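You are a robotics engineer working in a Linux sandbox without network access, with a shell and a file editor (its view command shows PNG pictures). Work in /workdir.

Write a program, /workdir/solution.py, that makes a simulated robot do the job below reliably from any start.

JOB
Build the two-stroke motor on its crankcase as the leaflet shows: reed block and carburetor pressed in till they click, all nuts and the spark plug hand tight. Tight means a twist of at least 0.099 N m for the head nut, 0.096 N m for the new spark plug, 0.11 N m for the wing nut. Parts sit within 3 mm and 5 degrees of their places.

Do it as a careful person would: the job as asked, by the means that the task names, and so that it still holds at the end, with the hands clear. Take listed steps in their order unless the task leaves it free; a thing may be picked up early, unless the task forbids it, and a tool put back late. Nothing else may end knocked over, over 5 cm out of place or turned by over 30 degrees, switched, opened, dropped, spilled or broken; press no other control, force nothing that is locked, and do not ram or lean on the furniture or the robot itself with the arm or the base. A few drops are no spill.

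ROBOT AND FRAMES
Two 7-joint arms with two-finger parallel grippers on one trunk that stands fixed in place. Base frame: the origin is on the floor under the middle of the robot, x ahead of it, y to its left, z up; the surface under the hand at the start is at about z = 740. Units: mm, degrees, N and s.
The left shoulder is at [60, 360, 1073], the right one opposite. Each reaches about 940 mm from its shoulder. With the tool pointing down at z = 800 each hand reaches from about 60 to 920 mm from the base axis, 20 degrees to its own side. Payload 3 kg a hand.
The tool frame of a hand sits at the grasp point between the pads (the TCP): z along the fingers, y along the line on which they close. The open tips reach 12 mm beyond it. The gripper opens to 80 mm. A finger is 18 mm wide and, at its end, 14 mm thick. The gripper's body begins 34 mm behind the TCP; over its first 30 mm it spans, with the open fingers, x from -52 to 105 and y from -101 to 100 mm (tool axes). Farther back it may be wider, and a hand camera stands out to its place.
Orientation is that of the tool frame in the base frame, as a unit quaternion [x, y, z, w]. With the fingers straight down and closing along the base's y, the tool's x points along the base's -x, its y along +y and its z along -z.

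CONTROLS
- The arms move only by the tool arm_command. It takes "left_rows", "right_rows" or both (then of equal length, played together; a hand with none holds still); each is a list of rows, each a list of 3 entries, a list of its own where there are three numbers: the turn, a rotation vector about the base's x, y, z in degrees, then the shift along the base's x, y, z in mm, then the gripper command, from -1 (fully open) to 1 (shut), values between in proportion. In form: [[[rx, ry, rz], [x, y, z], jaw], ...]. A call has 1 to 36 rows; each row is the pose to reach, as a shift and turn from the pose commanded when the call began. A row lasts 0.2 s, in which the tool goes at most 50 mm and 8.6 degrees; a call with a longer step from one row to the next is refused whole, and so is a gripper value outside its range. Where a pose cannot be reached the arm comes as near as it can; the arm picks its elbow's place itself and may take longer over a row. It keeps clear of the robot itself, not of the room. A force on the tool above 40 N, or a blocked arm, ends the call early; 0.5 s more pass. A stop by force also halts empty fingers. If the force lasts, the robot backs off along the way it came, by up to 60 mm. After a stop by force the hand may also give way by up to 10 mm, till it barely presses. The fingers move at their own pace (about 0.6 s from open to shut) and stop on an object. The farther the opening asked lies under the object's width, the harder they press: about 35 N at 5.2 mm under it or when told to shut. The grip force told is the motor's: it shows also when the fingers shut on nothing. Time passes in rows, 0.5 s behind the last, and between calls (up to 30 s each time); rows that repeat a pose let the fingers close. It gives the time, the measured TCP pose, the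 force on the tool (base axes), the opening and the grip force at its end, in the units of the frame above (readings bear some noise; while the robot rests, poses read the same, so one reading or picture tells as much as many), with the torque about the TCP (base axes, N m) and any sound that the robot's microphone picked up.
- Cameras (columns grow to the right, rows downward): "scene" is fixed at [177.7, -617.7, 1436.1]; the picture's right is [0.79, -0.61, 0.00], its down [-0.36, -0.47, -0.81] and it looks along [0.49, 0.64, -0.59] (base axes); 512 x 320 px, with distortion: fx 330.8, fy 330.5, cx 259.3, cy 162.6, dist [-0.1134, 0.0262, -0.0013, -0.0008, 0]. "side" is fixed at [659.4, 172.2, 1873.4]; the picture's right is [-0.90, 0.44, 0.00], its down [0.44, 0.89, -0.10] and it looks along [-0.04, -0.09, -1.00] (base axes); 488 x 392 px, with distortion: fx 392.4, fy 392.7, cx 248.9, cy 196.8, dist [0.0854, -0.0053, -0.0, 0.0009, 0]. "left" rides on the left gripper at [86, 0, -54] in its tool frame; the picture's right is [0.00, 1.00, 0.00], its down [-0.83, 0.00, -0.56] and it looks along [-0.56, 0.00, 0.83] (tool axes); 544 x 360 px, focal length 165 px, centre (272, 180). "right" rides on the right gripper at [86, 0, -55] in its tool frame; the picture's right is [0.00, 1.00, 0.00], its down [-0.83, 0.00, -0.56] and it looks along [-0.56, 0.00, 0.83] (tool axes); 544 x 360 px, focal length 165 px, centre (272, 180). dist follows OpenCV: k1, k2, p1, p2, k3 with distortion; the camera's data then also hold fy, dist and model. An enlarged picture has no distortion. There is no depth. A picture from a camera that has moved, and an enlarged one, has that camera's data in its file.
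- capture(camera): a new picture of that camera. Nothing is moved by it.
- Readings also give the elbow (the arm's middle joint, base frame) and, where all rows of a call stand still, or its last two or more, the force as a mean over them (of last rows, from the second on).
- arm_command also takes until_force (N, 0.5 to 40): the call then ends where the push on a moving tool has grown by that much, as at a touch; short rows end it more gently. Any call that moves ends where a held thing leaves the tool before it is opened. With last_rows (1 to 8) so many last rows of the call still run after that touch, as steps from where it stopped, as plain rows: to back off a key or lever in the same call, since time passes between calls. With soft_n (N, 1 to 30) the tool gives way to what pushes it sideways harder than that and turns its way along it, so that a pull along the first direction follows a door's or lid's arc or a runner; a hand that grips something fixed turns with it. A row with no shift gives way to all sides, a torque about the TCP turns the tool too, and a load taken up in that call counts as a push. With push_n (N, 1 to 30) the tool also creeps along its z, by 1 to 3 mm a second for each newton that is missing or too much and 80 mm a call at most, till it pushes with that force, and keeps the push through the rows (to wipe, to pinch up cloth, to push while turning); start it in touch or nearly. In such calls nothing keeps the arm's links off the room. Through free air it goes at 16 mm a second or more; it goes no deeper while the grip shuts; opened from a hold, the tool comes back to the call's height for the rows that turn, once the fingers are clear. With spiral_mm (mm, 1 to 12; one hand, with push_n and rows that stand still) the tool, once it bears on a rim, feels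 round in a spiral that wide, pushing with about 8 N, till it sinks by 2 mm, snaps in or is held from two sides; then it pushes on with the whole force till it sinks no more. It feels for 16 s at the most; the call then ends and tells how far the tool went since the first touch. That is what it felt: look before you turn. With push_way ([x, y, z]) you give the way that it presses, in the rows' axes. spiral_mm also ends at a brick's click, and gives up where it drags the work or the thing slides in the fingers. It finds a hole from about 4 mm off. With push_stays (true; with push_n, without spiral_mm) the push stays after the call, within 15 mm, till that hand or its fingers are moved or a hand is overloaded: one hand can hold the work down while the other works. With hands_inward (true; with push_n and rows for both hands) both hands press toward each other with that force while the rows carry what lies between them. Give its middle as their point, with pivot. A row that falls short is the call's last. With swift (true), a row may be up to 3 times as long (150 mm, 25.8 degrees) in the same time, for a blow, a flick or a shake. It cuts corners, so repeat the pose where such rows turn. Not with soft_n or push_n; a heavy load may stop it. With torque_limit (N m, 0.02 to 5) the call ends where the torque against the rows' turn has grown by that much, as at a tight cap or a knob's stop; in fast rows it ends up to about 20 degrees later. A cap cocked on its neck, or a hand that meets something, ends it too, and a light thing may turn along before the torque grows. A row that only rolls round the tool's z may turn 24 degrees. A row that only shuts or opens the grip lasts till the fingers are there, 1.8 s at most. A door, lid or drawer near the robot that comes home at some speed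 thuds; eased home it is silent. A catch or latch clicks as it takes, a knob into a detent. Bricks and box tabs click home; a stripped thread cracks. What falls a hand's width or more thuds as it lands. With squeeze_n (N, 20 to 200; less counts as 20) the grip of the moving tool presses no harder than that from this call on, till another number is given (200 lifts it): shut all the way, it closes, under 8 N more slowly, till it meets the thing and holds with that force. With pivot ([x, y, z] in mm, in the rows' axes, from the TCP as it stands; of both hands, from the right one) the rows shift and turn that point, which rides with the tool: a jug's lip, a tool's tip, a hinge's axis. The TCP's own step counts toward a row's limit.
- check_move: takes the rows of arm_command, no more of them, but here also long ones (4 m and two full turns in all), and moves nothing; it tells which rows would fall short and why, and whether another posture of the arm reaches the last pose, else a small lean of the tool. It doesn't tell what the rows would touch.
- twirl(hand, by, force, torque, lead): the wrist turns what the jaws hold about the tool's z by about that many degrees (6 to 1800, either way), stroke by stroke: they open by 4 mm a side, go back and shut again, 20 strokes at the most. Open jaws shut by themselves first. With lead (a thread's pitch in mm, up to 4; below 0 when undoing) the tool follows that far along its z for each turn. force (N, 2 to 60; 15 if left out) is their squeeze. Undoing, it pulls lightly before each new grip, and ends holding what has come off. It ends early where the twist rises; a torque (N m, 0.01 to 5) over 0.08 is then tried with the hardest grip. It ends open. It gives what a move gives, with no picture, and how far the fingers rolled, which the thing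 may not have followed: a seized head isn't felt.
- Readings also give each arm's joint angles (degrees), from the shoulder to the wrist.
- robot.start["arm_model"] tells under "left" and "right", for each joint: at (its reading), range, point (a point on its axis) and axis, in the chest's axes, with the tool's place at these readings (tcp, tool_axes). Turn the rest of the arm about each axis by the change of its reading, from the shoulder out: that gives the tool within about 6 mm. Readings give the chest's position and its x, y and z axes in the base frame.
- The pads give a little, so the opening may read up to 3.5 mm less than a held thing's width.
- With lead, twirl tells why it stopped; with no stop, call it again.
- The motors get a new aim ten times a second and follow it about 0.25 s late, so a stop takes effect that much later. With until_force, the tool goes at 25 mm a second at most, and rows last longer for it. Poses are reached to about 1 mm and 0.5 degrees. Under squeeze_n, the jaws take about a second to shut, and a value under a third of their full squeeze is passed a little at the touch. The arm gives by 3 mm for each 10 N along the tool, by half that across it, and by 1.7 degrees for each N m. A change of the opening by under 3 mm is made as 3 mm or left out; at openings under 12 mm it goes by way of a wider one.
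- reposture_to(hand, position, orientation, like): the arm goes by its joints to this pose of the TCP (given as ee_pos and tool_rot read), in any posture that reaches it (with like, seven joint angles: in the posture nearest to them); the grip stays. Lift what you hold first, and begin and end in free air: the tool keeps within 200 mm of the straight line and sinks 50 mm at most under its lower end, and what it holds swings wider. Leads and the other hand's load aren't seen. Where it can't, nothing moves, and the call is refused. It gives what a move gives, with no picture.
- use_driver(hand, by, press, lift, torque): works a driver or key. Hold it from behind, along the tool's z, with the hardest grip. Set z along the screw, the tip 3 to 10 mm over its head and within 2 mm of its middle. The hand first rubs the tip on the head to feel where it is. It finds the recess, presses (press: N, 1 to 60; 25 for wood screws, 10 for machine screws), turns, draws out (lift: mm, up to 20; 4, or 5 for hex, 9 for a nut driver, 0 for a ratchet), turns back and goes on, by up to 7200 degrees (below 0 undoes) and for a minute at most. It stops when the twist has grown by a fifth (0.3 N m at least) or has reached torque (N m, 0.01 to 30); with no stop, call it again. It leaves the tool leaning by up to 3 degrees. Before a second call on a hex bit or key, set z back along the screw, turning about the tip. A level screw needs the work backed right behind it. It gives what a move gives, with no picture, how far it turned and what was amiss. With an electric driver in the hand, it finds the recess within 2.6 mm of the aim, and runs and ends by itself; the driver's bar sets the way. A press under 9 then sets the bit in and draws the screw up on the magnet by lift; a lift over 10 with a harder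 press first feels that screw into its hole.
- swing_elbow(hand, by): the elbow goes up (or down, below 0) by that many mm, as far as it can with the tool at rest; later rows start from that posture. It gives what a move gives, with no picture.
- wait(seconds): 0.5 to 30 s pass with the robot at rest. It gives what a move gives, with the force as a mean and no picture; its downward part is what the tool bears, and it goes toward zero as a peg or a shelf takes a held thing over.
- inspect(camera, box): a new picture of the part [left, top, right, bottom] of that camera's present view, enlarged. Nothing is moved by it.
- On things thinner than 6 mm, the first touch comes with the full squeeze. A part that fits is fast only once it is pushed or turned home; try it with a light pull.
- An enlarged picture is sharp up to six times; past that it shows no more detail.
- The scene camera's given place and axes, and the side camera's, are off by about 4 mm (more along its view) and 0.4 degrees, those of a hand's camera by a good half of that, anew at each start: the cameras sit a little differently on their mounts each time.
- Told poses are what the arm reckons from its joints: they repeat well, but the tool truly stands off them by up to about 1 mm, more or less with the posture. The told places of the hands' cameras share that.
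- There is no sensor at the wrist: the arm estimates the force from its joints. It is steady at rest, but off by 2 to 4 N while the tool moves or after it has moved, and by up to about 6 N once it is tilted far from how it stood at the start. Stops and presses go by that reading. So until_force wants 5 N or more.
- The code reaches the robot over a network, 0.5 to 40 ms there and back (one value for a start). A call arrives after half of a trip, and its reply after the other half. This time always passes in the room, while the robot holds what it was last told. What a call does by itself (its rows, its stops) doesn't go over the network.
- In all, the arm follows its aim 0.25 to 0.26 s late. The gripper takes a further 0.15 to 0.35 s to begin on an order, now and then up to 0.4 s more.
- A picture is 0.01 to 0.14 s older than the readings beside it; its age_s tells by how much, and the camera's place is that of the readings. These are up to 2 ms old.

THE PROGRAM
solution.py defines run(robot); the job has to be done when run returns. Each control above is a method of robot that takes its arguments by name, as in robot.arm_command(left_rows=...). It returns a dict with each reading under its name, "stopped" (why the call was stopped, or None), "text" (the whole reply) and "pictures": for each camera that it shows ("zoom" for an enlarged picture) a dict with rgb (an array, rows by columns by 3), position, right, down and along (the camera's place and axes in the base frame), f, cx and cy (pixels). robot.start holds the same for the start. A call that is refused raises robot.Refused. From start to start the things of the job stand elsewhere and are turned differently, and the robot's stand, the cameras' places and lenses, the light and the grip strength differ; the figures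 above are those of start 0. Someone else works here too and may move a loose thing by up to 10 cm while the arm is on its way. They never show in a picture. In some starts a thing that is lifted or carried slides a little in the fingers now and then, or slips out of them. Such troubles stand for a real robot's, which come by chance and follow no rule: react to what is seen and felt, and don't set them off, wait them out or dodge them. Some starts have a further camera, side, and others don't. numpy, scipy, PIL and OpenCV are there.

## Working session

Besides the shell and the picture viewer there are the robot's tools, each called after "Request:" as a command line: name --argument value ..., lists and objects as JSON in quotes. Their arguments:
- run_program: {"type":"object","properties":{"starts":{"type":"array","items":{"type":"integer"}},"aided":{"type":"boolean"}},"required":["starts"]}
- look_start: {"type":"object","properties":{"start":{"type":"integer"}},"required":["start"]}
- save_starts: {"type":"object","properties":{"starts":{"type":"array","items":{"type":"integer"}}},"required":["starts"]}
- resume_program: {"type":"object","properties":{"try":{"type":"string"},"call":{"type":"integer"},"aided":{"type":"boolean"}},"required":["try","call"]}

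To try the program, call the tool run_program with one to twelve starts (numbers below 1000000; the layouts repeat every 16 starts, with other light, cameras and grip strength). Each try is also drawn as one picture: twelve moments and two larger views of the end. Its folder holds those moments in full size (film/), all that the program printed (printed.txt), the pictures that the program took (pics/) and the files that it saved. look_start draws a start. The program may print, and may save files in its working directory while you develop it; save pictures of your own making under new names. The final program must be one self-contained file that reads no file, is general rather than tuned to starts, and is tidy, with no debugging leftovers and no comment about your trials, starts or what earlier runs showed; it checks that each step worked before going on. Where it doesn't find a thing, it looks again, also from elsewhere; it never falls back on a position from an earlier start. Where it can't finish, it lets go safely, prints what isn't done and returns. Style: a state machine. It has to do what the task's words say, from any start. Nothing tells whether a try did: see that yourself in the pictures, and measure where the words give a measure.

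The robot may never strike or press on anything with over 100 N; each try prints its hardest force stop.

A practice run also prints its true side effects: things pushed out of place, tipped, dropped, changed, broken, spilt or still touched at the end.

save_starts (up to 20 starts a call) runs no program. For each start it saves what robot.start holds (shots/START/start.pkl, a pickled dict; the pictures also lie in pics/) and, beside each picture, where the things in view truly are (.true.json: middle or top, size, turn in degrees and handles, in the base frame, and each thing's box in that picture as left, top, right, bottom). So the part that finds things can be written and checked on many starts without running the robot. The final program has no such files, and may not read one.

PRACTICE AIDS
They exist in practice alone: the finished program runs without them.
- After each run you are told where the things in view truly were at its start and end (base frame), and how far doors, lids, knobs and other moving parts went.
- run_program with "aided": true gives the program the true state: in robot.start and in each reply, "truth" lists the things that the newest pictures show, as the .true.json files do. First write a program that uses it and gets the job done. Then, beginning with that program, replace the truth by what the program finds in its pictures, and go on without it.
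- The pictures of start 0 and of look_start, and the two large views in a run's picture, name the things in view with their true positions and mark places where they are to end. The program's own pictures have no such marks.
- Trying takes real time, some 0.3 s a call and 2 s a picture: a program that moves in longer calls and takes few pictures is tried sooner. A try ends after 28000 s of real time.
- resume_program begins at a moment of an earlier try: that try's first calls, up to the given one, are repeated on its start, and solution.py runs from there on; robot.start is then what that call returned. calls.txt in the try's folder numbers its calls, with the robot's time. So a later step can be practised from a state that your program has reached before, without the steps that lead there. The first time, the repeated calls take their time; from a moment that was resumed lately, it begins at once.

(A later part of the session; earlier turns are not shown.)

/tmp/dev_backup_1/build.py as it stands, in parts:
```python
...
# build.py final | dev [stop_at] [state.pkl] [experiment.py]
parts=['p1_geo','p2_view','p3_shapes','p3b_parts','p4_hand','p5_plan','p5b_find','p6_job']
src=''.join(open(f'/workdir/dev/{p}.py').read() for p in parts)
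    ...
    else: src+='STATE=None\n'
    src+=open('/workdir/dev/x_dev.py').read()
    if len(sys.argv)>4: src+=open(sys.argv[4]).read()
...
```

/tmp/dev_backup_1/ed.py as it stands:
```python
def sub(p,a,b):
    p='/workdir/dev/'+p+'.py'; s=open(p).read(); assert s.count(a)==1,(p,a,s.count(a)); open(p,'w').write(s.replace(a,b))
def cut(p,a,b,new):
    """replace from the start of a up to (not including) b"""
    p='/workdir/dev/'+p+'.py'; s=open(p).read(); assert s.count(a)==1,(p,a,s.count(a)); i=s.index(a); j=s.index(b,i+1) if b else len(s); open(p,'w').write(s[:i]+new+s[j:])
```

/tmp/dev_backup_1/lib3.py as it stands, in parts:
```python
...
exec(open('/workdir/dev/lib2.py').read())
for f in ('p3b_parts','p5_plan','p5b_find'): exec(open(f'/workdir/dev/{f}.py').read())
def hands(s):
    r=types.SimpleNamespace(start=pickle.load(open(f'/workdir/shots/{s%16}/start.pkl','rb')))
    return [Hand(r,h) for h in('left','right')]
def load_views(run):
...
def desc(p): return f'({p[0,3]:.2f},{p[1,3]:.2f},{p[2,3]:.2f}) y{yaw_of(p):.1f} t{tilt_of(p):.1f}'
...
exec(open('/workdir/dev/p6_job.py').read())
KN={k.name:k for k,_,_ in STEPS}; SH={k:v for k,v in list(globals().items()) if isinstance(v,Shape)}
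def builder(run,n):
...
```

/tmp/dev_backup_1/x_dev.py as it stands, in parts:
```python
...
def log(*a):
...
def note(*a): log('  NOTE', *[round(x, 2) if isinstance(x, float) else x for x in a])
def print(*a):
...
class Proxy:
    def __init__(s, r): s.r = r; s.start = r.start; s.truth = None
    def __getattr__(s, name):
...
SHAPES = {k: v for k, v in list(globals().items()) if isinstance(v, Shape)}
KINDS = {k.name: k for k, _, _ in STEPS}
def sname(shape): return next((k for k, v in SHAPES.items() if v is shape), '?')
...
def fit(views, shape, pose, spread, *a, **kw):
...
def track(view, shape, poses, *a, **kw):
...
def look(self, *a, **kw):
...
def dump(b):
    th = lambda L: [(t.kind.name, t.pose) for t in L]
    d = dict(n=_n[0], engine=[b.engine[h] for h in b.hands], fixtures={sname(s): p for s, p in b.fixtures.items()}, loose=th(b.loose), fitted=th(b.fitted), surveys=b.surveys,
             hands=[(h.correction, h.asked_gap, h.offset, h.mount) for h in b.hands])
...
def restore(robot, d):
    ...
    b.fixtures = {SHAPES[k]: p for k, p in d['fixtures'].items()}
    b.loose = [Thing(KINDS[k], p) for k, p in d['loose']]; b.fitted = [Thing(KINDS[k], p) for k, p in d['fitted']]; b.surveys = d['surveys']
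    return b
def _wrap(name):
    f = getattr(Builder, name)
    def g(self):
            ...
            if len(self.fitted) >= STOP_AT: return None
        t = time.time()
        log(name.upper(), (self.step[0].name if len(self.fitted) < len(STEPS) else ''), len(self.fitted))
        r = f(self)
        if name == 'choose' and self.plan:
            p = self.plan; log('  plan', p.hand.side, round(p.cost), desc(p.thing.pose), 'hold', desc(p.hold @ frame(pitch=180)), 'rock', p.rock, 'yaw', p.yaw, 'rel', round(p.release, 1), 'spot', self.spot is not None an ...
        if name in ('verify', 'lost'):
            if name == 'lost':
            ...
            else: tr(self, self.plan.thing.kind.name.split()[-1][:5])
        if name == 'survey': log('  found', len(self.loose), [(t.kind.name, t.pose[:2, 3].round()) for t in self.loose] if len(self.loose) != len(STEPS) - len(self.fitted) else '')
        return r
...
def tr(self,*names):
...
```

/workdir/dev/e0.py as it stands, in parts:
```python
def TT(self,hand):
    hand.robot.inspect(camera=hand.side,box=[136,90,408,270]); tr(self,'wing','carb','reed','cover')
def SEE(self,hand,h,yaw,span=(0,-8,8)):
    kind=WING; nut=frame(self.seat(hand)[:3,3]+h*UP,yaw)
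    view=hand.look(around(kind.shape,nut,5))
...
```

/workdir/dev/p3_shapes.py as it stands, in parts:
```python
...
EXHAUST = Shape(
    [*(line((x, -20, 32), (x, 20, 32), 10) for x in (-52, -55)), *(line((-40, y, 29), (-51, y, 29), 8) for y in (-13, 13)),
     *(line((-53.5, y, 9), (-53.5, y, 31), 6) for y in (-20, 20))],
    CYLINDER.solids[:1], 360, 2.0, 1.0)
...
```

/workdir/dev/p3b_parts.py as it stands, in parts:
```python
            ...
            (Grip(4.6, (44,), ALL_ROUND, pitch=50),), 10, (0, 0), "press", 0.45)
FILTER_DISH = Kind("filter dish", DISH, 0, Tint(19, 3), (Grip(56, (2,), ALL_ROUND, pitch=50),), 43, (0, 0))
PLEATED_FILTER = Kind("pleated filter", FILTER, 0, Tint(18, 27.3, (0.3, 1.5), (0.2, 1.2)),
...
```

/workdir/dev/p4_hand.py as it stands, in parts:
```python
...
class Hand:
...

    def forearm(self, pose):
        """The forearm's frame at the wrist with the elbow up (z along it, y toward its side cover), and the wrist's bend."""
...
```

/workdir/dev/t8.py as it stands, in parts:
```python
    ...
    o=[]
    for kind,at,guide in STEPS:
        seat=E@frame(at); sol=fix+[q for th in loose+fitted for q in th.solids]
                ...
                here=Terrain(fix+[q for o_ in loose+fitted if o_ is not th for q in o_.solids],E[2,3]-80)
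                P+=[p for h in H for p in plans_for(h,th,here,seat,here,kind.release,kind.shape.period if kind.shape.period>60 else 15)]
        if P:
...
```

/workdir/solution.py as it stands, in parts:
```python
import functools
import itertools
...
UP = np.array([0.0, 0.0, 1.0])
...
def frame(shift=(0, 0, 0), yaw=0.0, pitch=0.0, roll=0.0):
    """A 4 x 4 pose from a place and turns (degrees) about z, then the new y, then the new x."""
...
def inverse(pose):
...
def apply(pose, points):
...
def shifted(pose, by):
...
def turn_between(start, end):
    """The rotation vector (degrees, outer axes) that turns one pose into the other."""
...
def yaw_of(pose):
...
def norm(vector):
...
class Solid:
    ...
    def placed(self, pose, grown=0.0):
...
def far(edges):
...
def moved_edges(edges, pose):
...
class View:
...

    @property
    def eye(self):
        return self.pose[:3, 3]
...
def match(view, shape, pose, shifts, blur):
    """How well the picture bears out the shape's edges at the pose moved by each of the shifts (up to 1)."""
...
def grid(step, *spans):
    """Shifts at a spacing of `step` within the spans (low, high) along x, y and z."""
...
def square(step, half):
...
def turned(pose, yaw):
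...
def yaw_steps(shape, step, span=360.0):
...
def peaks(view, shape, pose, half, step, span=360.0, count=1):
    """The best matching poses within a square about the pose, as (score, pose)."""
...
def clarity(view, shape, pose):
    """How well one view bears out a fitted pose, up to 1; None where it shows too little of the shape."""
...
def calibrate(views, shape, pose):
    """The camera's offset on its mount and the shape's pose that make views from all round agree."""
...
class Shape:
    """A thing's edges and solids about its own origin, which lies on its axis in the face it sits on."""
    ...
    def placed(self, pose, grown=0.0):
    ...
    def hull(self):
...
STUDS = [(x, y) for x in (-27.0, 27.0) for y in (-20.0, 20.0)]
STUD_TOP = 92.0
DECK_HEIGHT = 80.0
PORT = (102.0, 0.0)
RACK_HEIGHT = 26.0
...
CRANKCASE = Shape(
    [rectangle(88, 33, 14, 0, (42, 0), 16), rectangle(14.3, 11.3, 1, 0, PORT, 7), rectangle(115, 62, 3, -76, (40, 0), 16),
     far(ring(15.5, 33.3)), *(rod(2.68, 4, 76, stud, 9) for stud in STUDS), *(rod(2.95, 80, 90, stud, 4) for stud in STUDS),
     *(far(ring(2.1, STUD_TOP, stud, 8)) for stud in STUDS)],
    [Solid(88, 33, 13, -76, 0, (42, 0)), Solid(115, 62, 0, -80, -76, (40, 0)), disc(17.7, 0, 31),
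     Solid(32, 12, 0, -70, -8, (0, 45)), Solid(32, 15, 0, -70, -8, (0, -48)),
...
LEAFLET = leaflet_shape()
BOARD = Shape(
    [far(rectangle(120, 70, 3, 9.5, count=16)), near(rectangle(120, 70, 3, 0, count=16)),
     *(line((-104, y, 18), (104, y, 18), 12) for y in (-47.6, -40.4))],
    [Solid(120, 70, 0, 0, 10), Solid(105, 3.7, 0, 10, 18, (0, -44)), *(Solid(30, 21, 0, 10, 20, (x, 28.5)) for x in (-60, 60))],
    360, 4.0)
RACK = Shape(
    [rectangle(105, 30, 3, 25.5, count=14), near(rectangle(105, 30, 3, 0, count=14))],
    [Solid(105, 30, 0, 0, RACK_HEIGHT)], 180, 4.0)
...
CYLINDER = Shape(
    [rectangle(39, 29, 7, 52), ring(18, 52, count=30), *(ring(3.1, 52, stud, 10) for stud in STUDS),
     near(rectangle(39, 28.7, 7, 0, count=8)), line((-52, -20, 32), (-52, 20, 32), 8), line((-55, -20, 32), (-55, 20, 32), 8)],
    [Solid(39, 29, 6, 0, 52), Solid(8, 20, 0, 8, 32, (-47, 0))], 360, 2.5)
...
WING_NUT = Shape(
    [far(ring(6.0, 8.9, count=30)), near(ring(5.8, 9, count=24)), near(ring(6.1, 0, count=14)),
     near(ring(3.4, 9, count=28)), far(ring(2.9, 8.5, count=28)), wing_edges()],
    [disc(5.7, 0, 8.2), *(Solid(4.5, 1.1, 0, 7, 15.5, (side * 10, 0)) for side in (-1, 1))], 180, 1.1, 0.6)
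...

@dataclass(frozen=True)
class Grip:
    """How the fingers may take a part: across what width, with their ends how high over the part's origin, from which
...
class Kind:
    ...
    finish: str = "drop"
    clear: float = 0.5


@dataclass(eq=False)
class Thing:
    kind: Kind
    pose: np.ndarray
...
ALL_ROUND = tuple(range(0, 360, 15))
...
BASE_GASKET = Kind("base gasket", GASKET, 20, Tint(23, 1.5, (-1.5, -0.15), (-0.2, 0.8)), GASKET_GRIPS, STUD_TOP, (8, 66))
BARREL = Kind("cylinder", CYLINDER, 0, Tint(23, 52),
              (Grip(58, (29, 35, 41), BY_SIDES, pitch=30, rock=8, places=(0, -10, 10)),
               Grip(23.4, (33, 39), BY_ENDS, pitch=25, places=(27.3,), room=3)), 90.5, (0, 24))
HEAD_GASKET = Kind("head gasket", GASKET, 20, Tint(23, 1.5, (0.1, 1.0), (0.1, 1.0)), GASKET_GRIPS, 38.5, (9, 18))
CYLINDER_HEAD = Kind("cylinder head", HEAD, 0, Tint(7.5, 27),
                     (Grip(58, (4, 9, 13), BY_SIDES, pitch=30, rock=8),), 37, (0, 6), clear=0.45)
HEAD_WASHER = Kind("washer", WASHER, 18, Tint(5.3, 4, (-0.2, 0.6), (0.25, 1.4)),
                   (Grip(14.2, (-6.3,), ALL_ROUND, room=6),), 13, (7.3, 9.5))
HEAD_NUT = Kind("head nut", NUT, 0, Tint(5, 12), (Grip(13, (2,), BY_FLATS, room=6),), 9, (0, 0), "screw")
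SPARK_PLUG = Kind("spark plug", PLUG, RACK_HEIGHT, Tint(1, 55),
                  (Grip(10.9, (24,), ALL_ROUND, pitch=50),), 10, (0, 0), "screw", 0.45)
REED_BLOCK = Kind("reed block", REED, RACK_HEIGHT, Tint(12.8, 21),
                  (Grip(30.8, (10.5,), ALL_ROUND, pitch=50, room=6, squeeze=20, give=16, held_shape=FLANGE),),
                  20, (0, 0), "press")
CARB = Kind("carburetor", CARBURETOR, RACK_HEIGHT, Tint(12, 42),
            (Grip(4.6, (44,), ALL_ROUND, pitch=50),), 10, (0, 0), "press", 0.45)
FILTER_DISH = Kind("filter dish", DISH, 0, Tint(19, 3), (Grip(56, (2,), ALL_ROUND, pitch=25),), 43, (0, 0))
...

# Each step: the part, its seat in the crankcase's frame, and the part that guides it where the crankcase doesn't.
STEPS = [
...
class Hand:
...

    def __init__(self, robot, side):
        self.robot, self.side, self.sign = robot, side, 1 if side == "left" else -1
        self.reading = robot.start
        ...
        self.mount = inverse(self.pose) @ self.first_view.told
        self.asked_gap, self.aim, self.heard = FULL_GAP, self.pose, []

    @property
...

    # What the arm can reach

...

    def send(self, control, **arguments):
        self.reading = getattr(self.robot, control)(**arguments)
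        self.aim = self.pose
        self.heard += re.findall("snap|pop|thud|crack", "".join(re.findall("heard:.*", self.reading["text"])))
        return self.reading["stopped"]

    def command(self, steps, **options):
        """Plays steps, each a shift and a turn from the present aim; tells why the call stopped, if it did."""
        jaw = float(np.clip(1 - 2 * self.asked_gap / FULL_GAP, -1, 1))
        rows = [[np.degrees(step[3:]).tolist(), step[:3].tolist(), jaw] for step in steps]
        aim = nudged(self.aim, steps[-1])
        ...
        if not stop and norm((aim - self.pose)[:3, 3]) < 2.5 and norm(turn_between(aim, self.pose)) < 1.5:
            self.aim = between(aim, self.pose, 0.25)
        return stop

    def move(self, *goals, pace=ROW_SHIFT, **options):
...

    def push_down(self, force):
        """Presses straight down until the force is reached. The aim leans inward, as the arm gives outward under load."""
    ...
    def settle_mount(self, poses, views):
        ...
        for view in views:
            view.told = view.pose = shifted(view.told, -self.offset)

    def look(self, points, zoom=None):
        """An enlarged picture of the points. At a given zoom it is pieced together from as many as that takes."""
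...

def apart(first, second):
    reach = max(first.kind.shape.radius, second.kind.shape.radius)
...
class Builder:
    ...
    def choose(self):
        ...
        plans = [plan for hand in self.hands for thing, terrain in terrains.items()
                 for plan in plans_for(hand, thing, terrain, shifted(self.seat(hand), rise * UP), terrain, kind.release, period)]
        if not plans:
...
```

```bash
cd /workdir; cat > dev/p6_job.py <<'E'


# ---------------------------------------------------------------- the job

HOVER = 75.0
WORK_AREA = ((560, -360), (920, 360))
CALIBRATION_POSES = ((0, 0), (0, 75), (30, 0), (0, -75), (0, -150), (35, -160))
SURVEY_SHIFTS = ((0, 0), (-60, 110), (70, -90), (60, 130), (-80, -100))
ENGINE_BOX = [(x, y, z) for x, z in ((-50, 0), (135, 0), (-32, 95), (32, 95)) for y in (-38, 38)]
MAX_SETBACKS = 8
SEATED = 2.2
TWIST = 0.16
WING_TRAVEL, WING_PITCH = 5.0, 0.8
FORK_GAP, FORK_PLAY = 9.0, 18.0

# Where fingertips can press the push fits home once a part is on: their gap, and the height over the part's seat.
PRESS_POINTS = {REED_BLOCK: (16, 21), CARB: (12, 42), WING: (38, 0)}


class Setback(Exception):
    """A stage didn't work out, but may on another go."""


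class Stuck(Exception):
    """The job can't go on."""


def around(shape, pose, border):
    points = apply(pose, shape.edges[:, :3])
    return np.vstack([points + border * way for way in np.vstack([np.eye(3), -np.eye(3)])[[0, 1, 3, 4]]])


def surely(stop):
    if stop:
        raise Setback(stop)


class Builder:
    """The state machine: each state is a method that does one stage and returns the state that follows."""

    def __init__(self, robot):
        self.sounds = []
        self.hands = [Hand(robot, side, self.sounds) for side in ("left", "right")]
        self.engine, self.fixtures = {}, {}
        self.loose, self.fitted, self.failed_plans = [], [], []
        self.plan = self.held = self.wing_yaw = None
        self.tight = False
        self.setbacks = self.surveys = 0

    def run(self):
        state = self.find_crankcase
        while state is not None:
            try:
                state = state()
            except (Setback, Stuck) as why:
                print(f"{self.step[0].name}: {why}")
                self.setbacks += 1
                state = self.give_up if isinstance(why, Stuck) or self.setbacks > MAX_SETBACKS else self.recover

    # What is known

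    @property
    def step(self):
        return STEPS[min(len(self.fitted), len(STEPS) - 1)]

    def bench(self, hand):
        return self.engine[hand][2, 3] - DECK_HEIGHT

    def motor_solids(self, hand):
        return [solid.placed(self.engine[hand]) for solid in self.motor().solids]

    def motor(self):
        """The crankcase and what is on it as one shape."""
        edges = [moved_edges(thing.kind.shape.edges, thing.pose) for thing in self.fitted if thing.kind.finish != "screw"]
        return Shape([CRANKCASE.edges, *edges],
                     CRANKCASE.solids + [solid for thing in self.fitted for solid in thing.solids], 360, 2.0, 0.1)

    def terrain(self, hand, things):
        """The bench with the motor, the fixtures and the given things on it."""
        solids = self.motor_solids(hand) + [solid for thing in things for solid in thing.solids]
        solids += [solid for shape, pose in self.fixtures.items() for solid in shape.placed(pose)]
        return Terrain(solids, min(map(self.bench, self.hands)) - 0.5)

    def others(self, thing):
        return [other for other in self.loose if other is not thing]

    def seat(self, hand):
        """Where the present step's part belongs."""
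        return self.engine[hand] @ frame(self.step[1])

    def open_fits(self):
        """How many of the push fits up to the present step haven't clicked home, or have popped out again."""
        due = sum(kind.finish == "press" for kind, _ in STEPS[:len(self.fitted) + 1])
        return due - self.sounds.count("snap") + self.sounds.count("pop")

    def holding(self):
        return self.held is not None and self.plan.hand.gap > self.plan.grip.width - self.plan.grip.give

    def check_hold(self):
        if not self.holding():
            raise Setback("it slipped out")

    def height(self):
        """How far the held part is above its seat."""
        return (self.plan.hand.pose @ self.held - self.seat(self.plan.hand))[2, 3]

    def target(self, height):
        """The tool's pose that holds the part so high over where it is to go."""
        plan = self.plan
        seat = self.seat(plan.hand) if plan.spot is None else plan.spot
        wanted = shifted(seat @ frame(yaw=plan.yaw), height * UP)
        if plan.thing.kind.shape.period <= 60:
            wanted = frame(wanted[:3, 3], yaw_of(wanted @ plan.hold @ self.held))
        return wanted @ inverse(self.held)

    # Getting about

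    def travel(self, hand, goal):
        """Takes the other hand out of the way, and this one to the goal."""
        for other in self.hands:
            if other is not hand and norm((other.pose - other.rest)[:3, 3]) > 20:
                self.cross(other, other.rest)
        self.cross(hand, goal)

    def cross(self, hand, goal):
        """Goes up, across and down to the goal, or as near above it as is safe."""
        laden = self.held is not None and hand is self.plan.hand
        terrain, start = self.terrain(hand, self.others(self.plan.thing if laden else None)), hand.pose

        def room(pose):
            below = terrain.headroom(apply(pose @ self.held, self.plan.thing.kind.shape.hull))[-1] if laden else math.inf
            return min(below, headroom(hand, pose, FULL_GAP, terrain)[-1])

        def lifted(pose, height):
            return hand.within_reach(shifted(pose, (height - pose[2, 3]) * UP), 4)

        goal = shifted(goal, max(0.0, 3 - room(goal)) * UP)
        height = max(start[2, 3], goal[2, 3])
        level = hand.route(lifted(start, height), lifted(goal, height), 40)
        height += max(0.0, 15 - min(map(room, level)))
        surely(hand.move(lifted(start, height), lifted(goal, height), hand.within_reach(goal, 4)))

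    def upright_at(self, place, gap):
        """The hand, and its upright pose, that get best to this place in the crankcase's frame."""
        terrain = self.terrain(self.hands[0], self.loose)
        ways = [(hand, frame(apply(self.engine[hand], place), yaw, 180)) for hand in self.hands for yaw in range(0, 360, 15)]
        return min(ways, key=lambda way: strain(way[0], shifted(way[1], 6 * UP), gap, terrain)[0])

    # Looking

    def register(self, hand):
        """Brings the hand's idea of the crankcase's place up to date."""
        top = self.seat(hand)[:3, 3] + (self.step[0].entry - 12) * UP
        view = hand.look(top + square(45, 45))
        if self.held is not None:
            view.blockers += self.plan.thing.kind.shape.placed(view.tool @ self.held, 1.5)
        spread = np.array([0.1, 0.1, 0.05, 0.01, 0.01, 0.05])
        self.engine[hand] = fit([view], self.motor(), self.engine[hand], spread, (4, 3, 2, 1.5))

    def study_hold(self):
        """Looks where the part now lies in the fingers."""
        self.check_hold()
        plan = self.plan
        shape = plan.grip.held_shape or plan.thing.kind.shape
        view = plan.hand.look(around(shape, plan.hand.pose @ self.held, 5))
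        step, small = 0.5 * shape.step, shape.radius < 10
        turn = min(6.0, math.degrees(2.5 * step / shape.radius))
        poses = [view.tool @ frame(pitch=turn * pitch, roll=turn * roll) @ self.held
                 for pitch in (0, -1, 1, -2, 2, -3, 3) for roll in (0, -1, 1)]
        shifts = grid(step, (0, 0) if small else (-4, 4), (-2.5, 2.5), (-3, 12))
        spread = np.array([0.1 if small else 1.0, 1, 3, 2, 2, 1.5 if shape.period else 0.01])
        pose, clear = track(view, shape, poses, shifts, step, spread, view.tool)
        held = inverse(view.tool) @ pose
        note("held", held[:3, 3], "slid", (held - self.held)[:3, 3], turn_between(self.held, held), clear)
        if clear > 0.25:
            self.held = held

    def seen_on_guide(self, low, high):
        """How high over its seat, between these bounds, the present part is seen; None if it isn't."""
        hand, kind = self.plan.hand, self.step[0]
        seat = self.seat(hand) @ frame(yaw=self.plan.yaw)
        view = hand.look(np.vstack([around(kind.shape, shifted(seat, height * UP), 8) for height in (max(low, 0), high - 8)]))
        view.blockers += self.motor_solids(hand)
        turning = kind.finish in ("screw", "spin")
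        poses = [turned(seat, yaw) for yaw in (yaw_steps(kind.shape, 0.8) if turning else [0])]
        found, clear = track(view, kind.shape, poses, grid(0.7, (0, 0), (0, 0), (low, high)), 0.7,
                             np.array([0.1, 0.1, high, 0.5, 0.5, 90 if turning else 1]), np.eye(4))
        note("verify", (inverse(seat) @ found)[:3, 3], turn_between(seat, found), clear)
        height = (found - seat)[2, 3]
        return height if clear > 0.75 * kind.clear and height > -SEATED and has_tint(view, kind, found) else None

    def wing_nut(self, height):
        """The wing nut's pose on its stud."""
        hand = self.plan.hand
        pose = frame(self.seat(hand)[:3, 3] + height * UP)
        view = hand.look(around(WING_NUT, pose, 5))
        _, pose = peaks(view, WING_NUT, pose, 1, 0.5)[0]
        pose = fit([view], WING_NUT, pose, np.array([0.5, 0.5, 0.3, 0.01, 0.01, 10]), (4, 3, 2))
        note("wing nut", (pose - self.seat(hand))[:3, 3], yaw_of(pose), clarity(view, WING_NUT, pose))
        if (clarity(view, WING_NUT, pose) or 0) < 0.25:
            raise Setback("it isn't seen on its stud")
        return pose

    # The states: getting to know the bench

    def find_crankcase(self):
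        views = [hand.first_view for hand in self.hands]
        for back, aside in SURVEY_SHIFTS:
            clear, pose = best_sighting(views, CRANKCASE, WORK_AREA, BENCH_HEIGHT + DECK_HEIGHT, 120)
            if clear > 0.3:
                break
            for hand in self.hands:
                hand.move(frame((520 + back, hand.sign * (260 + aside), 1130), pitch=187))
            corners = [(x, y, BENCH_HEIGHT) for x, y in itertools.product(*zip(*WORK_AREA))]
            views = [hand.look(corners, 2) for hand in self.hands]
        else:
            raise Stuck("the crankcase isn't in sight")
        self.engine = {hand: pose for hand in self.hands}
        behind = (pose[:2, 3] + (80, -120), pose[:2, 3] + (320, 360))
        self.fixtures[LEAFLET] = best_sighting(views, LEAFLET, behind, BENCH_HEIGHT, 50)[1]
        return self.calibrate_cameras

    def calibrate_cameras(self):
        for hand in self.hands:
            poses, views = [], []
            for lean, roll in CALIBRATION_POSES:
                pose = hand.leaning(apply(self.engine[hand], (30, 0, 30)), lean, roll) @ frame((0, 0, -125))
                self.travel(hand, hand.within_reach(pose, 15))
                poses.append(hand.pose)
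                views.append(hand.look(apply(self.engine[hand], ENGINE_BOX)))
            hand.settle_mount(poses, views)
            _, pose = peaks(views[0], CRANKCASE, self.engine[hand], 14, 2, 12)[0]
            hand.correction, self.engine[hand] = calibrate(views, CRANKCASE, pose)
            if np.median([clarity(view, CRANKCASE, self.engine[hand]) or 0 for view in views]) < 0.35:
                raise Stuck("the crankcase isn't where it seemed to be")
        return self.survey

    def survey(self):
        """Looks over both halves of the bench for the parts that are still to go on, each time from elsewhere."""
        back, aside = SURVEY_SHIFTS[self.surveys % len(SURVEY_SHIFTS)]
        sights = []
        for hand in self.hands[::-1]:
            hand.asked_gap = FULL_GAP
            middle = self.engine[hand][:3, 3] + (5 + 0.7 * back, hand.sign * (250 + 0.7 * aside), -DECK_HEIGHT)
            pose = frame(pitch=187)
            self.travel(hand, shifted(pose, middle + (-90, hand.sign * 0.3 * aside, 380) - (pose @ hand.mount)[:3, 3]))
            view = hand.look(middle + [(x, y, 0) for x in (-235, 210) for y in (-235, 235)], 4)
            sights.append((view, (middle[:2] - 240, middle[:2] + 240), middle[2]))
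        for shape in (BOARD, RACK):
            clear, pose = max((seen for view, area, bench in sights for seen in sightings(view, shape, area, bench, 3)),
                              key=lambda seen: seen[0])
            if clear > 0.5 and shape not in self.fixtures:
                self.fixtures[shape] = pose
        wanted = [kind for kind, _ in STEPS[len(self.fitted):]]
        ground = self.terrain(self.hands[0], [])
        seen = [(0.0, thing) for thing in self.loose]
        for sight, kind in itertools.product(sights, dict.fromkeys(wanted)):
            seen += things_seen(*sight, kind, wanted.count(kind), ground, self.surveys > 0 and kind is wanted[0])
        self.loose = sort_out(seen, wanted)
        self.surveys += 1
        return self.choose

    # The states: fetching a part

    def choose(self):
        """Plans the present step, or first a move of a part to a handier place."""
        self.plan, self.tight = None, False
        if len(self.fitted) == len(STEPS):
            return self.finish
        kind = self.step[0]
        things = [thing for thing in self.loose if thing.kind is kind]
        if not things:
            raise Setback("not found")
        terrains = {thing: self.terrain(self.hands[0], self.others(thing)) for thing in things}
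        rise = kind.entry if kind.finish == "screw" else 0.0
        direct = (plan for hand in self.hands for thing, terrain in terrains.items()
                  for plan in plans_for(hand, thing, terrain, shifted(self.seat(hand), rise * UP), kind.release))
        self.plan = self.relay(self.soon_hemmed_in()) or self.cheapest(direct) or self.relay(things)
        if self.plan is None:
            raise Stuck("no hand can get at it")
        return self.approach

    def cheapest(self, plans):
        return min(plans, key=lambda plan: plan.cost + 60 * sum(map(plan.resembles, self.failed_plans)), default=None)

    def soon_hemmed_in(self):
        """The later parts that no hand could take any more once the present one is on the motor."""
        hand, kind = self.hands[0], self.step[0]
        terrain = self.terrain(hand, [Thing(kind, self.seat(hand))])
        return [thing for thing in self.loose if thing.kind is not kind and not thing.kind.racked
                and not any(can_take(hand, thing, terrain) for hand in self.hands)]

    def relay(self, things):
        """A plan to set one of the things down on a bare place of the bench that both hands reach easily."""
        hand = self.hands[0]
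        engine, bench = self.engine[hand], self.bench(hand)
        spots = [np.array([engine[0, 3] - back, y, bench]) for back in range(110, 201, 15) for y in range(-400, 401, 20)]
        spots.sort(key=lambda spot: max(norm((spot - hand.shoulder)[:2]) for hand in self.hands))
        for thing in things:
            terrain, shape = self.terrain(hand, self.others(thing)), thing.kind.shape
            patch = square(8, shape.radius + 35) + UP
            for spot in [spot for spot in spots if terrain.headroom(spot + patch)[-1] > 0][:24:4]:
                spot = frame(spot - shape.hull[:, 2].min() * UP, yaw_of(engine))
                plan = self.cheapest(plan for hand in self.hands for plan in plans_for(hand, thing, terrain, spot, None))
                if plan:
                    return plan
        return None

    def approach(self):
        """Goes over the part and takes a close look at it."""
        plan = self.plan
        hand, thing, shape = plan.hand, plan.thing, plan.thing.kind.shape
        hand.asked_gap = FULL_GAP
        self.travel(hand, shifted(plan.grasp, HOVER * UP))
        view = hand.look(np.vstack([around(shape, turned(thing.pose, yaw), 10) for yaw in (0, 180)]))
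        _, pose = peaks(view, shape, thing.pose, 10, 0.6 * shape.step, 24)[0]
        pose = fit([view], shape, pose, lying(shape, 3, 0.05, 8))
        if (clarity(view, shape, pose) or 0) < 0.8 * thing.kind.clear or not has_tint(view, thing.kind, pose):
            self.loose.remove(thing)
            raise Setback(f"the {thing.kind.name} isn't where it was")
        thing.pose = pose
        if shape is CYLINDER and exhaust_shown(view, turned(pose, 180)) > exhaust_shown(view, pose):
            thing.pose = turned(pose, 180)
            self.setbacks += 1
            return self.choose
        return self.grip

    def grip(self):
        plan = self.plan
        hand, thing, shape = plan.hand, plan.thing, plan.thing.kind.shape
        hand.set_gap(plan.grip.open_gap)
        surely(hand.move(shifted(plan.grasp, 35 * UP), pace=20))
        stop = hand.move(plan.grasp, pace=4, until_force=10)
        if (hand.pose - plan.grasp)[2, 3] > 3:
            surely(stop)
        for tries_left in (1, 0):
            view = hand.look(around(shape, thing.pose, 4))
            pose, clear = track(view, shape, [thing.pose], square(0.4 * shape.step, 3), 0.4 * shape.step,
                                lying(shape, 3, 2, 3), np.eye(4))
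            if clear < 0.25:
                raise Setback("it isn't between the fingers")
            thing.pose = pose
            off = (plan.grasp - view.tool)[:3, 3] * (1, 1, 0)
            if norm(off) < 0.9 or not tries_left:
                break
            hand.move(shifted(hand.aim, off), until_force=8)
        hand.set_gap(0, squeeze_n=plan.grip.squeeze)
        if not -plan.grip.give < hand.gap - plan.grip.width < 2 + 0.4 * abs(plan.rock):
            raise Setback("the grip missed it")
        self.held = inverse(view.tool) @ thing.pose
        note("before", self.held[:3, 3], "plan", inverse(plan.hold)[:3, 3])
        self.held[1, 3] = (frame(roll=-plan.rock) @ inverse(plan.hold))[1, 3]
        surely(hand.move(shifted(hand.pose, 25 * UP), pace=6))
        self.study_hold()
        return self.carry

    def carry(self):
        plan = self.plan
        self.travel(plan.hand, self.target(35 + plan.thing.kind.entry * (plan.spot is None)))
        self.study_hold()
        return self.insert if plan.spot is None else self.set_down

    def set_down(self):
        plan = self.plan
        hand, thing = plan.hand, plan.thing
        surely(hand.move(self.target(24), pace=12))
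        hand.move(self.target(-3), pace=1.5, until_force=6)
        self.check_hold()
        pose = hand.pose @ self.held
        thing.pose = frame((*pose[:2, 3], plan.spot[2, 3]), yaw_of(pose))
        self.let_go(40)
        return self.choose

    def let_go(self, rise):
        hand = self.plan.hand
        hand.set_gap(self.plan.grip.open_gap)
        self.held = None
        surely(hand.move(shifted(hand.pose, rise * UP), pace=10))

    # The states: fitting it

    def insert(self):
        """Threads the part onto its studs or into its hole, and lowers it as far as the hand may go."""
        plan = self.plan
        hand, kind = plan.hand, plan.thing.kind
        self.register(hand)
        surely(hand.move(self.target(kind.entry + 8), pace=12))
        self.study_hold()
        surely(hand.move(self.target(kind.entry + 3), pace=3))
        room = headroom(hand, self.target(0), plan.grip.open_gap, self.terrain(hand, self.others(plan.thing)))[0]
        sunk = (inverse(plan.hold) - self.held)[2, 3] if kind.release[0] else 0.0
        plan.release = max(kind.release[0] + sunk, 1 - room, 0)
        bottom = plan.release or -2.0
        stop = hand.move(self.target(max(kind.entry - 6, bottom)), pace=0.8, until_force=6)
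        self.check_hold()
        note("first down to", self.height(), stop is not None)
        if stop and self.height() > kind.entry - 1.8:
            hand.command([np.zeros(6)] * 2, push_n=9, spiral_mm=4, push_way=(-UP).tolist())
            self.check_hold()
            note("spiral to", self.height(), (hand.pose - self.target(0))[:2, 3])
            if self.height() > kind.entry - 1.8:
                raise Setback("it doesn't find its way in")
        if kind.finish == "screw":
            return self.screw if kind is not SPARK_PLUG else self.release
        if self.height() > bottom + 1:
            hand.move(shifted(hand.aim, (bottom - self.height()) * UP), pace=2, until_force=10)
            self.check_hold()
        note("down to", self.height(), "of", plan.release)
        if kind.finish == "press":
            hand.push_down(25)
        elif self.height() > plan.release + 2.5:
            raise Setback("it sticks on the way down")
        return self.release

    def release(self):
        self.let_go(35 + max(0.0, self.step[0].entry - self.plan.release))
        return self.verify

    def verify(self):
        """Looks whether the part is on its seat, and what it still needs."""
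        plan = self.plan
        hand, kind = plan.hand, self.step[0]
        hand.set_gap(FULL_GAP)
        height = self.seen_on_guide(-4, kind.entry + 3 if kind.finish != "drop" else 8)
        for roll in (-120, 20):
            if height is None:
                self.travel(hand, hand.leaning(self.seat(hand)[:3, 3] + (kind.entry + 60) * UP, 0, roll))
                height = self.seen_on_guide(-4, kind.entry + 3)
        if height is None:
            self.loose, self.plan = self.others(plan.thing), None
            raise Setback("it isn't on the motor")
        plan.thing.pose = shifted(self.seat(hand) @ frame(yaw=plan.yaw), height * UP)
        if kind.finish == "screw" and not (self.tight and height < SEATED):
            return self.regrip
        if kind.finish == "spin" and not self.tight:
            return self.run_down if self.wing_yaw is None else self.tighten
        if kind in PRESS_POINTS and (self.open_fits() > 0 or height > SEATED) and self.setbacks < 4:
            return self.press_home
        if height > SEATED:
            self.plan = None
            raise Setback("it isn't down on its seat")
        self.loose.remove(plan.thing)
        self.fitted.append(Thing(kind, frame(self.step[1], plan.yaw)))
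        self.setbacks, self.failed_plans = 0, []
        return self.choose

    def regrip(self):
        """Sets the open fingers upright round the hexagon of a part that stands in or on its thread."""
        plan, kind = self.plan, self.step[0]
        height = (plan.thing.pose - self.seat(plan.hand))[2, 3]
        tip, gap = (14, 28) if kind is SPARK_PLUG else (2, 25)
        plan.hand, goal = self.upright_at(self.step[1] + (height + tip + TIP) * UP, gap)
        hand = plan.hand
        self.travel(hand, shifted(goal, 55 * UP))
        hand.set_gap(gap)
        self.register(hand)
        goal[:2, 3] = self.seat(hand)[:2, 3]
        surely(hand.move(goal, pace=4, until_force=8))
        if self.tight:
            hand.twirl(-360, lead=-1.0)
        return self.screw

    def screw(self):
        hand, stop = self.plan.hand, None
        self.held = None
        for _ in range(5):
            stop = stop or hand.twirl(1800, torque=TWIST, lead=1.0)
        if self.tight or "torque" not in str(stop):
            self.tight = "torque" in str(stop)
            raise Setback(stop or "it doesn't come tight")
        self.tight = True
        return self.release

    def press_home(self):
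        """Presses on the topmost part with the fingertips, so that the push fits under it click."""
        gap, height = PRESS_POINTS[self.step[0]]
        hand, top = self.upright_at(self.step[1] + (height + TIP) * UP, gap)
        self.plan.hand = hand
        self.travel(hand, shifted(top, 55 * UP))
        hand.set_gap(gap)
        hand.move(shifted(top, 4 * UP), pace=5, until_force=8)
        hand.push_down(25 + 2 * self.setbacks)
        hand.move(shifted(top, 12 * UP), pace=3)
        hand.move(shifted(top, 55 * UP))
        self.setbacks += self.open_fits() > 0 or (self.plan.thing.pose - self.seat(hand))[2, 3] > SEATED
        return self.verify

    def stroke_from(self, height, yaw, least):
        """The tool's pose over the stud, at this yaw or its opposite, from which it can turn at least so far
        clockwise, and how far it can."""
        hand = self.plan.hand
        last = turned(hand.leaning(self.seat(hand)[:3, 3] + height * UP, 0, sum(hand.roll_range) / 2), -100)
        turn = (yaw - yaw_of(last) - least) % 180 + least
        return turned(last, turn), turn

    def run_down(self):
        """Runs the wing nut down in the loose fork of the fingers: a firm grip would lever the carburetor out."""
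        hand = self.plan.hand
        height = (self.plan.thing.pose - self.seat(hand))[2, 3]
        height = WING_TRAVEL if height > WING_TRAVEL - 1.5 else max(0.0, height - 1)
        self.travel(hand, self.stroke_from(height + 22 + TIP, yaw_of(hand.pose), 0)[0])
        hand.set_gap(FORK_GAP, squeeze_n=200)
        yaw = yaw_of(self.wing_nut(height))
        while height > 0.03:
            start, turn = self.stroke_from(height + 11 + TIP, yaw, FORK_PLAY + 10)
            turn = min(turn - FORK_PLAY, 360 * height / WING_PITCH)
            hand.settle(shifted(start, 11 * UP), 0.6)
            if not hand.move(start, pace=3, until_force=6):
                hand.move(turned(start, -turn - FORK_PLAY))
            hand.move(shifted(hand.aim, 12 * UP), pace=6)
            seen = yaw_of(self.wing_nut(height - WING_PITCH * turn / 360))
            turn = (yaw - seen - turn + 160) % 180 + turn - 160
            note("turned by", turn)
            if turn < 5:
                raise Setback("the wing nut doesn't turn")
            yaw, height = seen, height - WING_PITCH * turn / 360
        self.wing_yaw = yaw
        return self.tighten

    def tighten(self):
        """Tightens the wing nut in short strokes, each from a well-centred grip on the wings' ends."""
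        hand = self.plan.hand
        self.travel(hand, self.stroke_from(22 + TIP, self.wing_yaw + 90, 45)[0])
        hand.set_gap(42)
        for _ in range(24):
            nut = self.wing_nut(0)
            self.wing_yaw = yaw_of(nut)
            start, _ = self.stroke_from(6 + TIP, self.wing_yaw + 90, 45)
            hand.move(shifted(start, (hand.pose - start)[2, 3] * UP))
            surely(hand.move(start, pace=4, until_force=8))
            start[:2, 3] = self.wing_nut(0)[:2, 3]
            hand.settle(start, 0.25)
            stop = hand.twirl(STROKE, torque=TWIST, **LEAD)
            hand.set_gap(42)
            TT(self, hand)
            self.tight = "torque" in str(stop)
            if self.tight or self.open_fits() > 0:
                surely(hand.move(shifted(hand.pose, 40 * UP)))
                return self.press_home if self.open_fits() > 0 else self.verify
        raise Setback("it doesn't come tight")

    # The states: troubles and the end

    def recover(self):
        """Backs away after a setback. A part that is still held gets another go, or is put back."""
        plan = self.plan
        if plan is None:
            return self.survey if LEAFLET in self.fixtures and self.hands[1].calibrated else self.calibrate_cameras
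        hand = plan.hand
        if self.holding():
            if self.setbacks % 3 == 0:
                plan.spot, plan.yaw = plan.thing.pose, 0
            return self.carry
        lost, self.held = self.held is not None, None
        if not lost:
            self.failed_plans.append(plan)
            hand.set_gap(max(hand.gap, plan.grip.open_gap))
        over_seat = plan.spot is None and norm((hand.pose - self.seat(hand))[:2, 3]) < 45
        hand.move(hand.within_reach(shifted(hand.pose, 50 * UP), 4), pace=15)
        if over_seat:
            return self.verify
        if lost:
            self.loose = self.others(plan.thing)
        self.plan = None
        return self.survey

    def give_up(self):
        if self.holding():
            hand, thing = self.plan.hand, self.plan.thing
            self.plan.spot, self.plan.yaw = thing.pose, 0
            with contextlib.suppress(Setback):
                self.cross(hand, self.target(30))
            hand.move(shifted(hand.pose, -250 * UP), pace=4, until_force=8)
            with contextlib.suppress(Setback):
                self.let_go(50)
        print("Not done:", ", ".join(kind.name for kind, _ in STEPS[len(self.fitted):]))
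        return self.finish

    def finish(self):
        self.held = None
        for hand in self.hands if self.engine else ():
            with contextlib.suppress(Setback):
                self.cross(hand, hand.rest)
        if len(self.fitted) == len(STEPS):
            print("The motor is built." if self.open_fits() <= 0 else "Not done: a push fit hasn't clicked home.")
        return None


def run(robot):
    Builder(robot).run()
E
python - <<'E'
exec(open('/workdir/dev/ed.py').read())
sub('p1_geo','import functools','import contextlib\nimport functools')
sub('p3_shapes','STUD_TOP = 92.0\n','STUD_TOP = 92.0\nBENCH_HEIGHT = 740.0\n')
sub('p3b_parts','(Grip(56, (2,), ALL_ROUND, pitch=50),), 43','(Grip(56, (2,), ALL_ROUND, pitch=30),), 43')
sub('p3b_parts','''    clear: float = 0.5
''','''    clear: float = 0.5

    @property
    def racked(self):
        return self.rest == RACK_HEIGHT
''')
cut('p3b_parts',"# Each step:",None,'''# Each step: the part, and its seat in the crankcase's frame.
STEPS = [
    (BASE_GASKET, (0, 0, 0)),
    (BARREL, (0, 0, 1.5)),
    (HEAD_GASKET, (0, 0, 53.5)),
    (CYLINDER_HEAD, (0, 0, 55)),
    *((HEAD_WASHER, (*stud, 79)) for stud in CROSSWISE),
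    *((HEAD_NUT, (*stud, 83)) for stud in CROSSWISE),
    (SPARK_PLUG, (0, 0, 83)),
    (REED_BLOCK, (*PORT, 0)),
    (CARB, (*PORT, 21)),
    (FILTER_DISH, (*PORT, 63)),
    (PLEATED_FILTER, (*PORT, 66)),
    (FILTER_COVER, (*PORT, 88)),
    (WING, (*PORT, 97)),
]
''')
sub('p4_hand','def __init__(self, robot, side):\n        self.robot, self.side, self.sign = robot, side, 1 if side == "left" else -1','def __init__(self, robot, side, sounds):\n        self.robot, self.side, self.sign, self.sounds = robot, side, 1 if side == "left" else -1, sounds')
sub('p4_hand','        self.asked_gap, self.aim, self.heard = FULL_GAP, self.pose, []\n','''        self.asked_gap, self.aim, self.calibrated = FULL_GAP, self.pose, False
        self.rest = self.leaning(self.shoulder + (330, -self.sign * 30, 40), 0, 0)
''')
cut('p4_hand','    @property\n    def force(self):','    # What the arm can reach','')
sub('p4_hand','    def forearm(self, pose):','''    def within_reach(self, pose, spare):
        """The pose, drawn in toward the shoulder where it is too far."""
        while self.spare_reach(pose) < spare and norm((pose[:3, 3] - self.shoulder)[:2]) > 300:
            pose = shifted(pose, 3 * self.inward(pose[:3, 3], UP))
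        return pose

    def forearm(self, pose):''')
cut('p4_hand','    def send(self','    def command(','''    def send(self, control, **arguments):
        try:
            self.reading = getattr(self.robot, control)(**arguments)
        except self.robot.Refused as refusal:
            return f"the robot refused: {refusal}"
        self.aim = self.pose
        self.sounds += re.findall("snap|pop", "".join(re.findall("heard:.*", self.reading["text"])))
        return self.reading["stopped"]

''')
sub('p4_hand','''            self.aim = between(aim, self.pose, 0.25)
        return stop
''','''            self.aim = between(aim, self.pose, 0.25)
        return stop or ("the arm fell short" if norm((aim - self.pose)[:3, 3]) > 12 or norm(turn_between(aim, self.pose)) > 6 else None)
''')
sub('p4_hand','    def push_down(','''    def settle(self, goal, within):
        """Goes to the goal until it is hit closely: the joints move in small steps, so each go lands elsewhere."""
        for go in range(16):
            self.move(turned(goal, 0.7 * (-1) ** go))
            if go * within > 0.5 and norm((self.pose - goal)[:2, 3]) < within + 0.015 * go:
                return

    def twirl(self, by, **options):
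        return self.send("twirl", hand=self.side, by=by, force=15, **options)

    def push_down(''')
sub('p4_hand','            view.told = view.pose = shifted(view.told, -self.offset)\n','            view.told = view.pose = shifted(view.told, -self.offset)\n        self.calibrated = True\n')
cut('p5_plan','@dataclass\nclass Plan:',None,'''def can_take(hand, thing, terrain):
    return any(strain(hand, thing.pose @ hold_for(*hold), grip.open_gap, terrain)[0] < math.inf
               for grip, *hold in sorted(holds_of(thing.kind), key=lambda hold: abs(hold[-1])))


@dataclass
class Plan:
    """One hand's way to take a thing to its seat, or to a spot on the way, turned by `yaw` and let go `release` above."""
    cost: float
    hand: Hand
    thing: Thing
    grip: Grip
    hold: np.ndarray
    rock: float
    yaw: float
    release: float
    spot: np.ndarray

    @property
    def grasp(self):
        return self.thing.pose @ self.hold @ frame(roll=self.rock)

    def resembles(self, other):
        return (self.hand is other.hand and norm((self.grasp - other.grasp)[:3, 3]) < 15
                and norm(turn_between(self.grasp, other.grasp)) < 30)


def plans_for(hand, thing, terrain, seat, release):
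    """All ways in which the hand can take the thing to the seat and let it go between the heights of `release`.
    Without these the seat is a spot on the bench, where the thing may face any way."""
    period = thing.kind.shape.period if release and thing.kind.shape.period > 60 else 15
    low, high = release or (0, 0)

    @functools.lru_cache(maxsize=None)
    def setting_down(gap, tip, place, angle, pitch, yaw):
        return strain(hand, shifted(seat @ frame(yaw=yaw) @ hold_for(tip, place, angle, pitch), low * UP), gap, terrain, high - low)

    for grip, tip, place, angle, pitch in holds_of(thing.kind):
        hold = hold_for(tip, place, angle, pitch)
        awkward = grip.cost + max(0.8 * pitch, -2 * pitch) + 0.8 * abs(place) + 1.5 * (tip - grip.tips[0])
        cost, rock = min((strain(hand, thing.pose @ hold @ frame(roll=rock), grip.open_gap, terrain)[0] + 4 * abs(rock), rock)
                         for rock in np.unique(np.linspace(-grip.rock, grip.rock, 7)))
        for yaw in range(0, 360, period) if cost < math.inf else ():
            turns = (angle, pitch, yaw) if place else ((angle + yaw) % 360, pitch, 0)
            more, raised = setting_down(grip.open_gap, tip, place, *turns)
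            if more < math.inf:
                yield Plan(awkward + cost + more, hand, thing, grip, hold, rock, yaw, low + raised, None if release else seat)
''')
cut('p5b_find','def apart(',None,'''def best_sighting(views, shape, area, height, span):
    """The clearest sighting of a thing whose x axis points to the robot's right, give or take half the span."""
    return max((seen for view in views for seen in sightings(view, shape, area, height, 2, -90, span)), key=lambda seen: seen[0])


def things_seen(view, area, bench, kind, count, ground, astray):
    """Sightings of a kind of part as (score, thing), where such parts are laid out or, if it may be astray, on the
    bench and the board too. One that would float over the ground or sink into it scores less."""
    foot = kind.shape.hull[:, 2].min()
    rests = {kind.rest: 0.0} | ({level - foot: foot for level in (0, 10)} if astray else {})
    seen = []
    for rest, foot in rests.items():
        for clear, pose in sightings(view, kind.shape, area, bench + rest, count + 5):
            gap = ground.headroom(apply(pose, [(0, 0, foot)]))[0]
            if clear > kind.clear and gap > -30 and has_tint(view, kind, pose):
                seen.append((clear - 0.2 * (abs(gap) > 5), Thing(kind, pose)))
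    return seen


def exhaust_shown(view, pose):
    """Above zero where the view shows the cylinder's exhaust at this pose, below where it shows that it is missing."""
    return match(view, EXHAUST, pose, square(1, 1), 1.2).max() - 0.2 * view.seen(EXHAUST, pose)[1]


def apart(first, second):
    reach = max(first.kind.shape.radius, second.kind.shape.radius)
    return norm((first.pose - second.pose)[:2, 3]) > 0.8 * reach


def sort_out(seen, wanted):
    """Of sighted things, clearest first, those that don't stand in another's place, as many of a kind as wanted."""
    chosen = []
    for _, thing in sorted(seen, key=lambda one: -one[0]):
        if sum(other.kind is thing.kind for other in chosen) < wanted.count(thing.kind) and all(apart(thing, other) for other in chosen):
            chosen.append(thing)
    return chosen
''')
sub('x_dev','for k, _, _ in STEPS','for k, _ in STEPS')
sub('x_dev','s.r = r; s.start = r.start;','s.r = r; s.start = r.start; s.Refused = r.Refused;')
sub('x_dev','surveys=b.surveys,','surveys=b.surveys, sounds=b.sounds,')
sub('x_dev',"b.surveys = d['surveys']\n","b.surveys = d['surveys']\n    b.sounds[:] = d.get('sounds', ['snap'] * sum(t.kind.finish == 'press' for t in b.fitted))\n    for h in b.hands: h.calibrated = True\n")
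sub('x_dev',"self.spot is not None and desc(self.spot)","p.spot is not None and desc(p.spot), p.thing.kind.name, p.grip.width")
cut('x_dev',"        t = time.time()\n        log(name","        r = f(self)","""        log(name.upper(), (self.step[0].name if len(self.fitted) < len(STEPS) else ''), len(self.fitted))
        if name == 'recover':
            for cam in ('scene', (self.plan.hand.side if self.plan else 'right')): self.hands[0].robot.capture(camera=cam); tr(self, self.step[0].name.split()[-1][:5])
        nm = self.step[0].name.split()[-1][:5]
""")
cut('x_dev',"        if name in ('verify', 'lost'):","        if name == 'survey'","        if name == 'verify': tr(self, nm)\n")
s=open('/workdir/dev/x_dev.py').read()+'''def TT(self,hand):
    hand.robot.inspect(camera=hand.side,box=[136,90,408,270]); tr(self,'wing','carb','reed','cover')
STROKE, LEAD = 24, {}
'''
open('/workdir/dev/x_dev.py','w').write(s)
sub('lib3','for k,_,_ in STEPS','for k,_ in STEPS'); sub('lib3','Hand(r,h)','Hand(r,h,[])')
sub('t8','for k,_,_ in STEPS','for k,_ in STEPS'); sub('t8','for kind,at,guide in','for kind,at in'); sub('t8','here,kind.release,kind.shape.period if kind.shape.period>60 else 15','kind.release')
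E
cat > /tmp/t.py <<'E'
exec(open('/workdir/dev/lib3.py').read())
for run,n in (('036_start5',359),('036_start5',383),('036_start13',493),('036_start2',43),('036_start11',306)):
    try: b=builder(run,n)
    except Exception as e: print(run,n,e, sorted(int(f.split('_')[-1][:-4]) for f in glob.glob(f'/workdir/runs/{run}/state*'))); continue
    t=time.time(); b.choose(); p=b.plan
    print(run,n,b.step[0].name,'->',p.thing.kind.name,p.hand.side,round(p.cost),p.grip.width,desc(p.hold@frame(pitch=180)),p.yaw,p.spot is not None and desc(p.spot),round(time.time()-t,1))
    if p.spot is not None:
        p.thing.pose=p.spot@frame(yaw=p.yaw); print('  bend',p.hand.forearm(p.thing.pose@p.hold)[1]); b.choose(); p=b.plan
        print('   then',p.thing.kind.name,p.hand.side,round(p.cost),p.grip.width,desc(p.hold@frame(pitch=180)),p.spot is not None and desc(p.spot))
E
python /tmp/t.py; python dev/build.py dev; grep -a "^STATES" solution.py
```

```text
036_start5 359 reed block -> reed block right 50 35.8 (0.00,0.00,16.39) y180.0 t30.0 180 False 1.4
036_start5 383 carburetor -> filter dish right 26 56 (0.00,0.00,16.68) y165.0 t25.0 315 (534.01,-80.00,740.20) y-90.3 t0.0 0.5
  bend 59.39331984888283
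   then carburetor right 47 4.6 (0.00,0.00,58.89) y-135.0 t30.0 False
036_start13 493 reed block -> reed block right 84 30.8 (0.00,0.00,25.48) y-105.0 t40.0 225 (535.55,0.00,759.87) y-90.1 t0.0 0.5
  bend 91.11303766170349
   then reed block right 45 30.8 (0.00,0.00,22.50) y-30.0 t0.0 False
036_start2 43 base gasket -> base gasket left 27 58 (0.00,0.00,4.50) y0.0 t0.0 0 False 0.6
036_start11 306 [Errno 2] No such file or directory: '/workdir/runs/036_start11/state_306.pkl' [43, 65, 87, 109, 131, 154, 175, 196, 217, 241, 257, 282, 298, 323, 348, 371, 387, 418, 442, 465, 487, 509, 531]
1796 lines
STATES='approach calibrate_cameras carry choose find_crankcase finish give_up grip insert press_home recover regrip release run_down screw set_down survey tighten verify'
```

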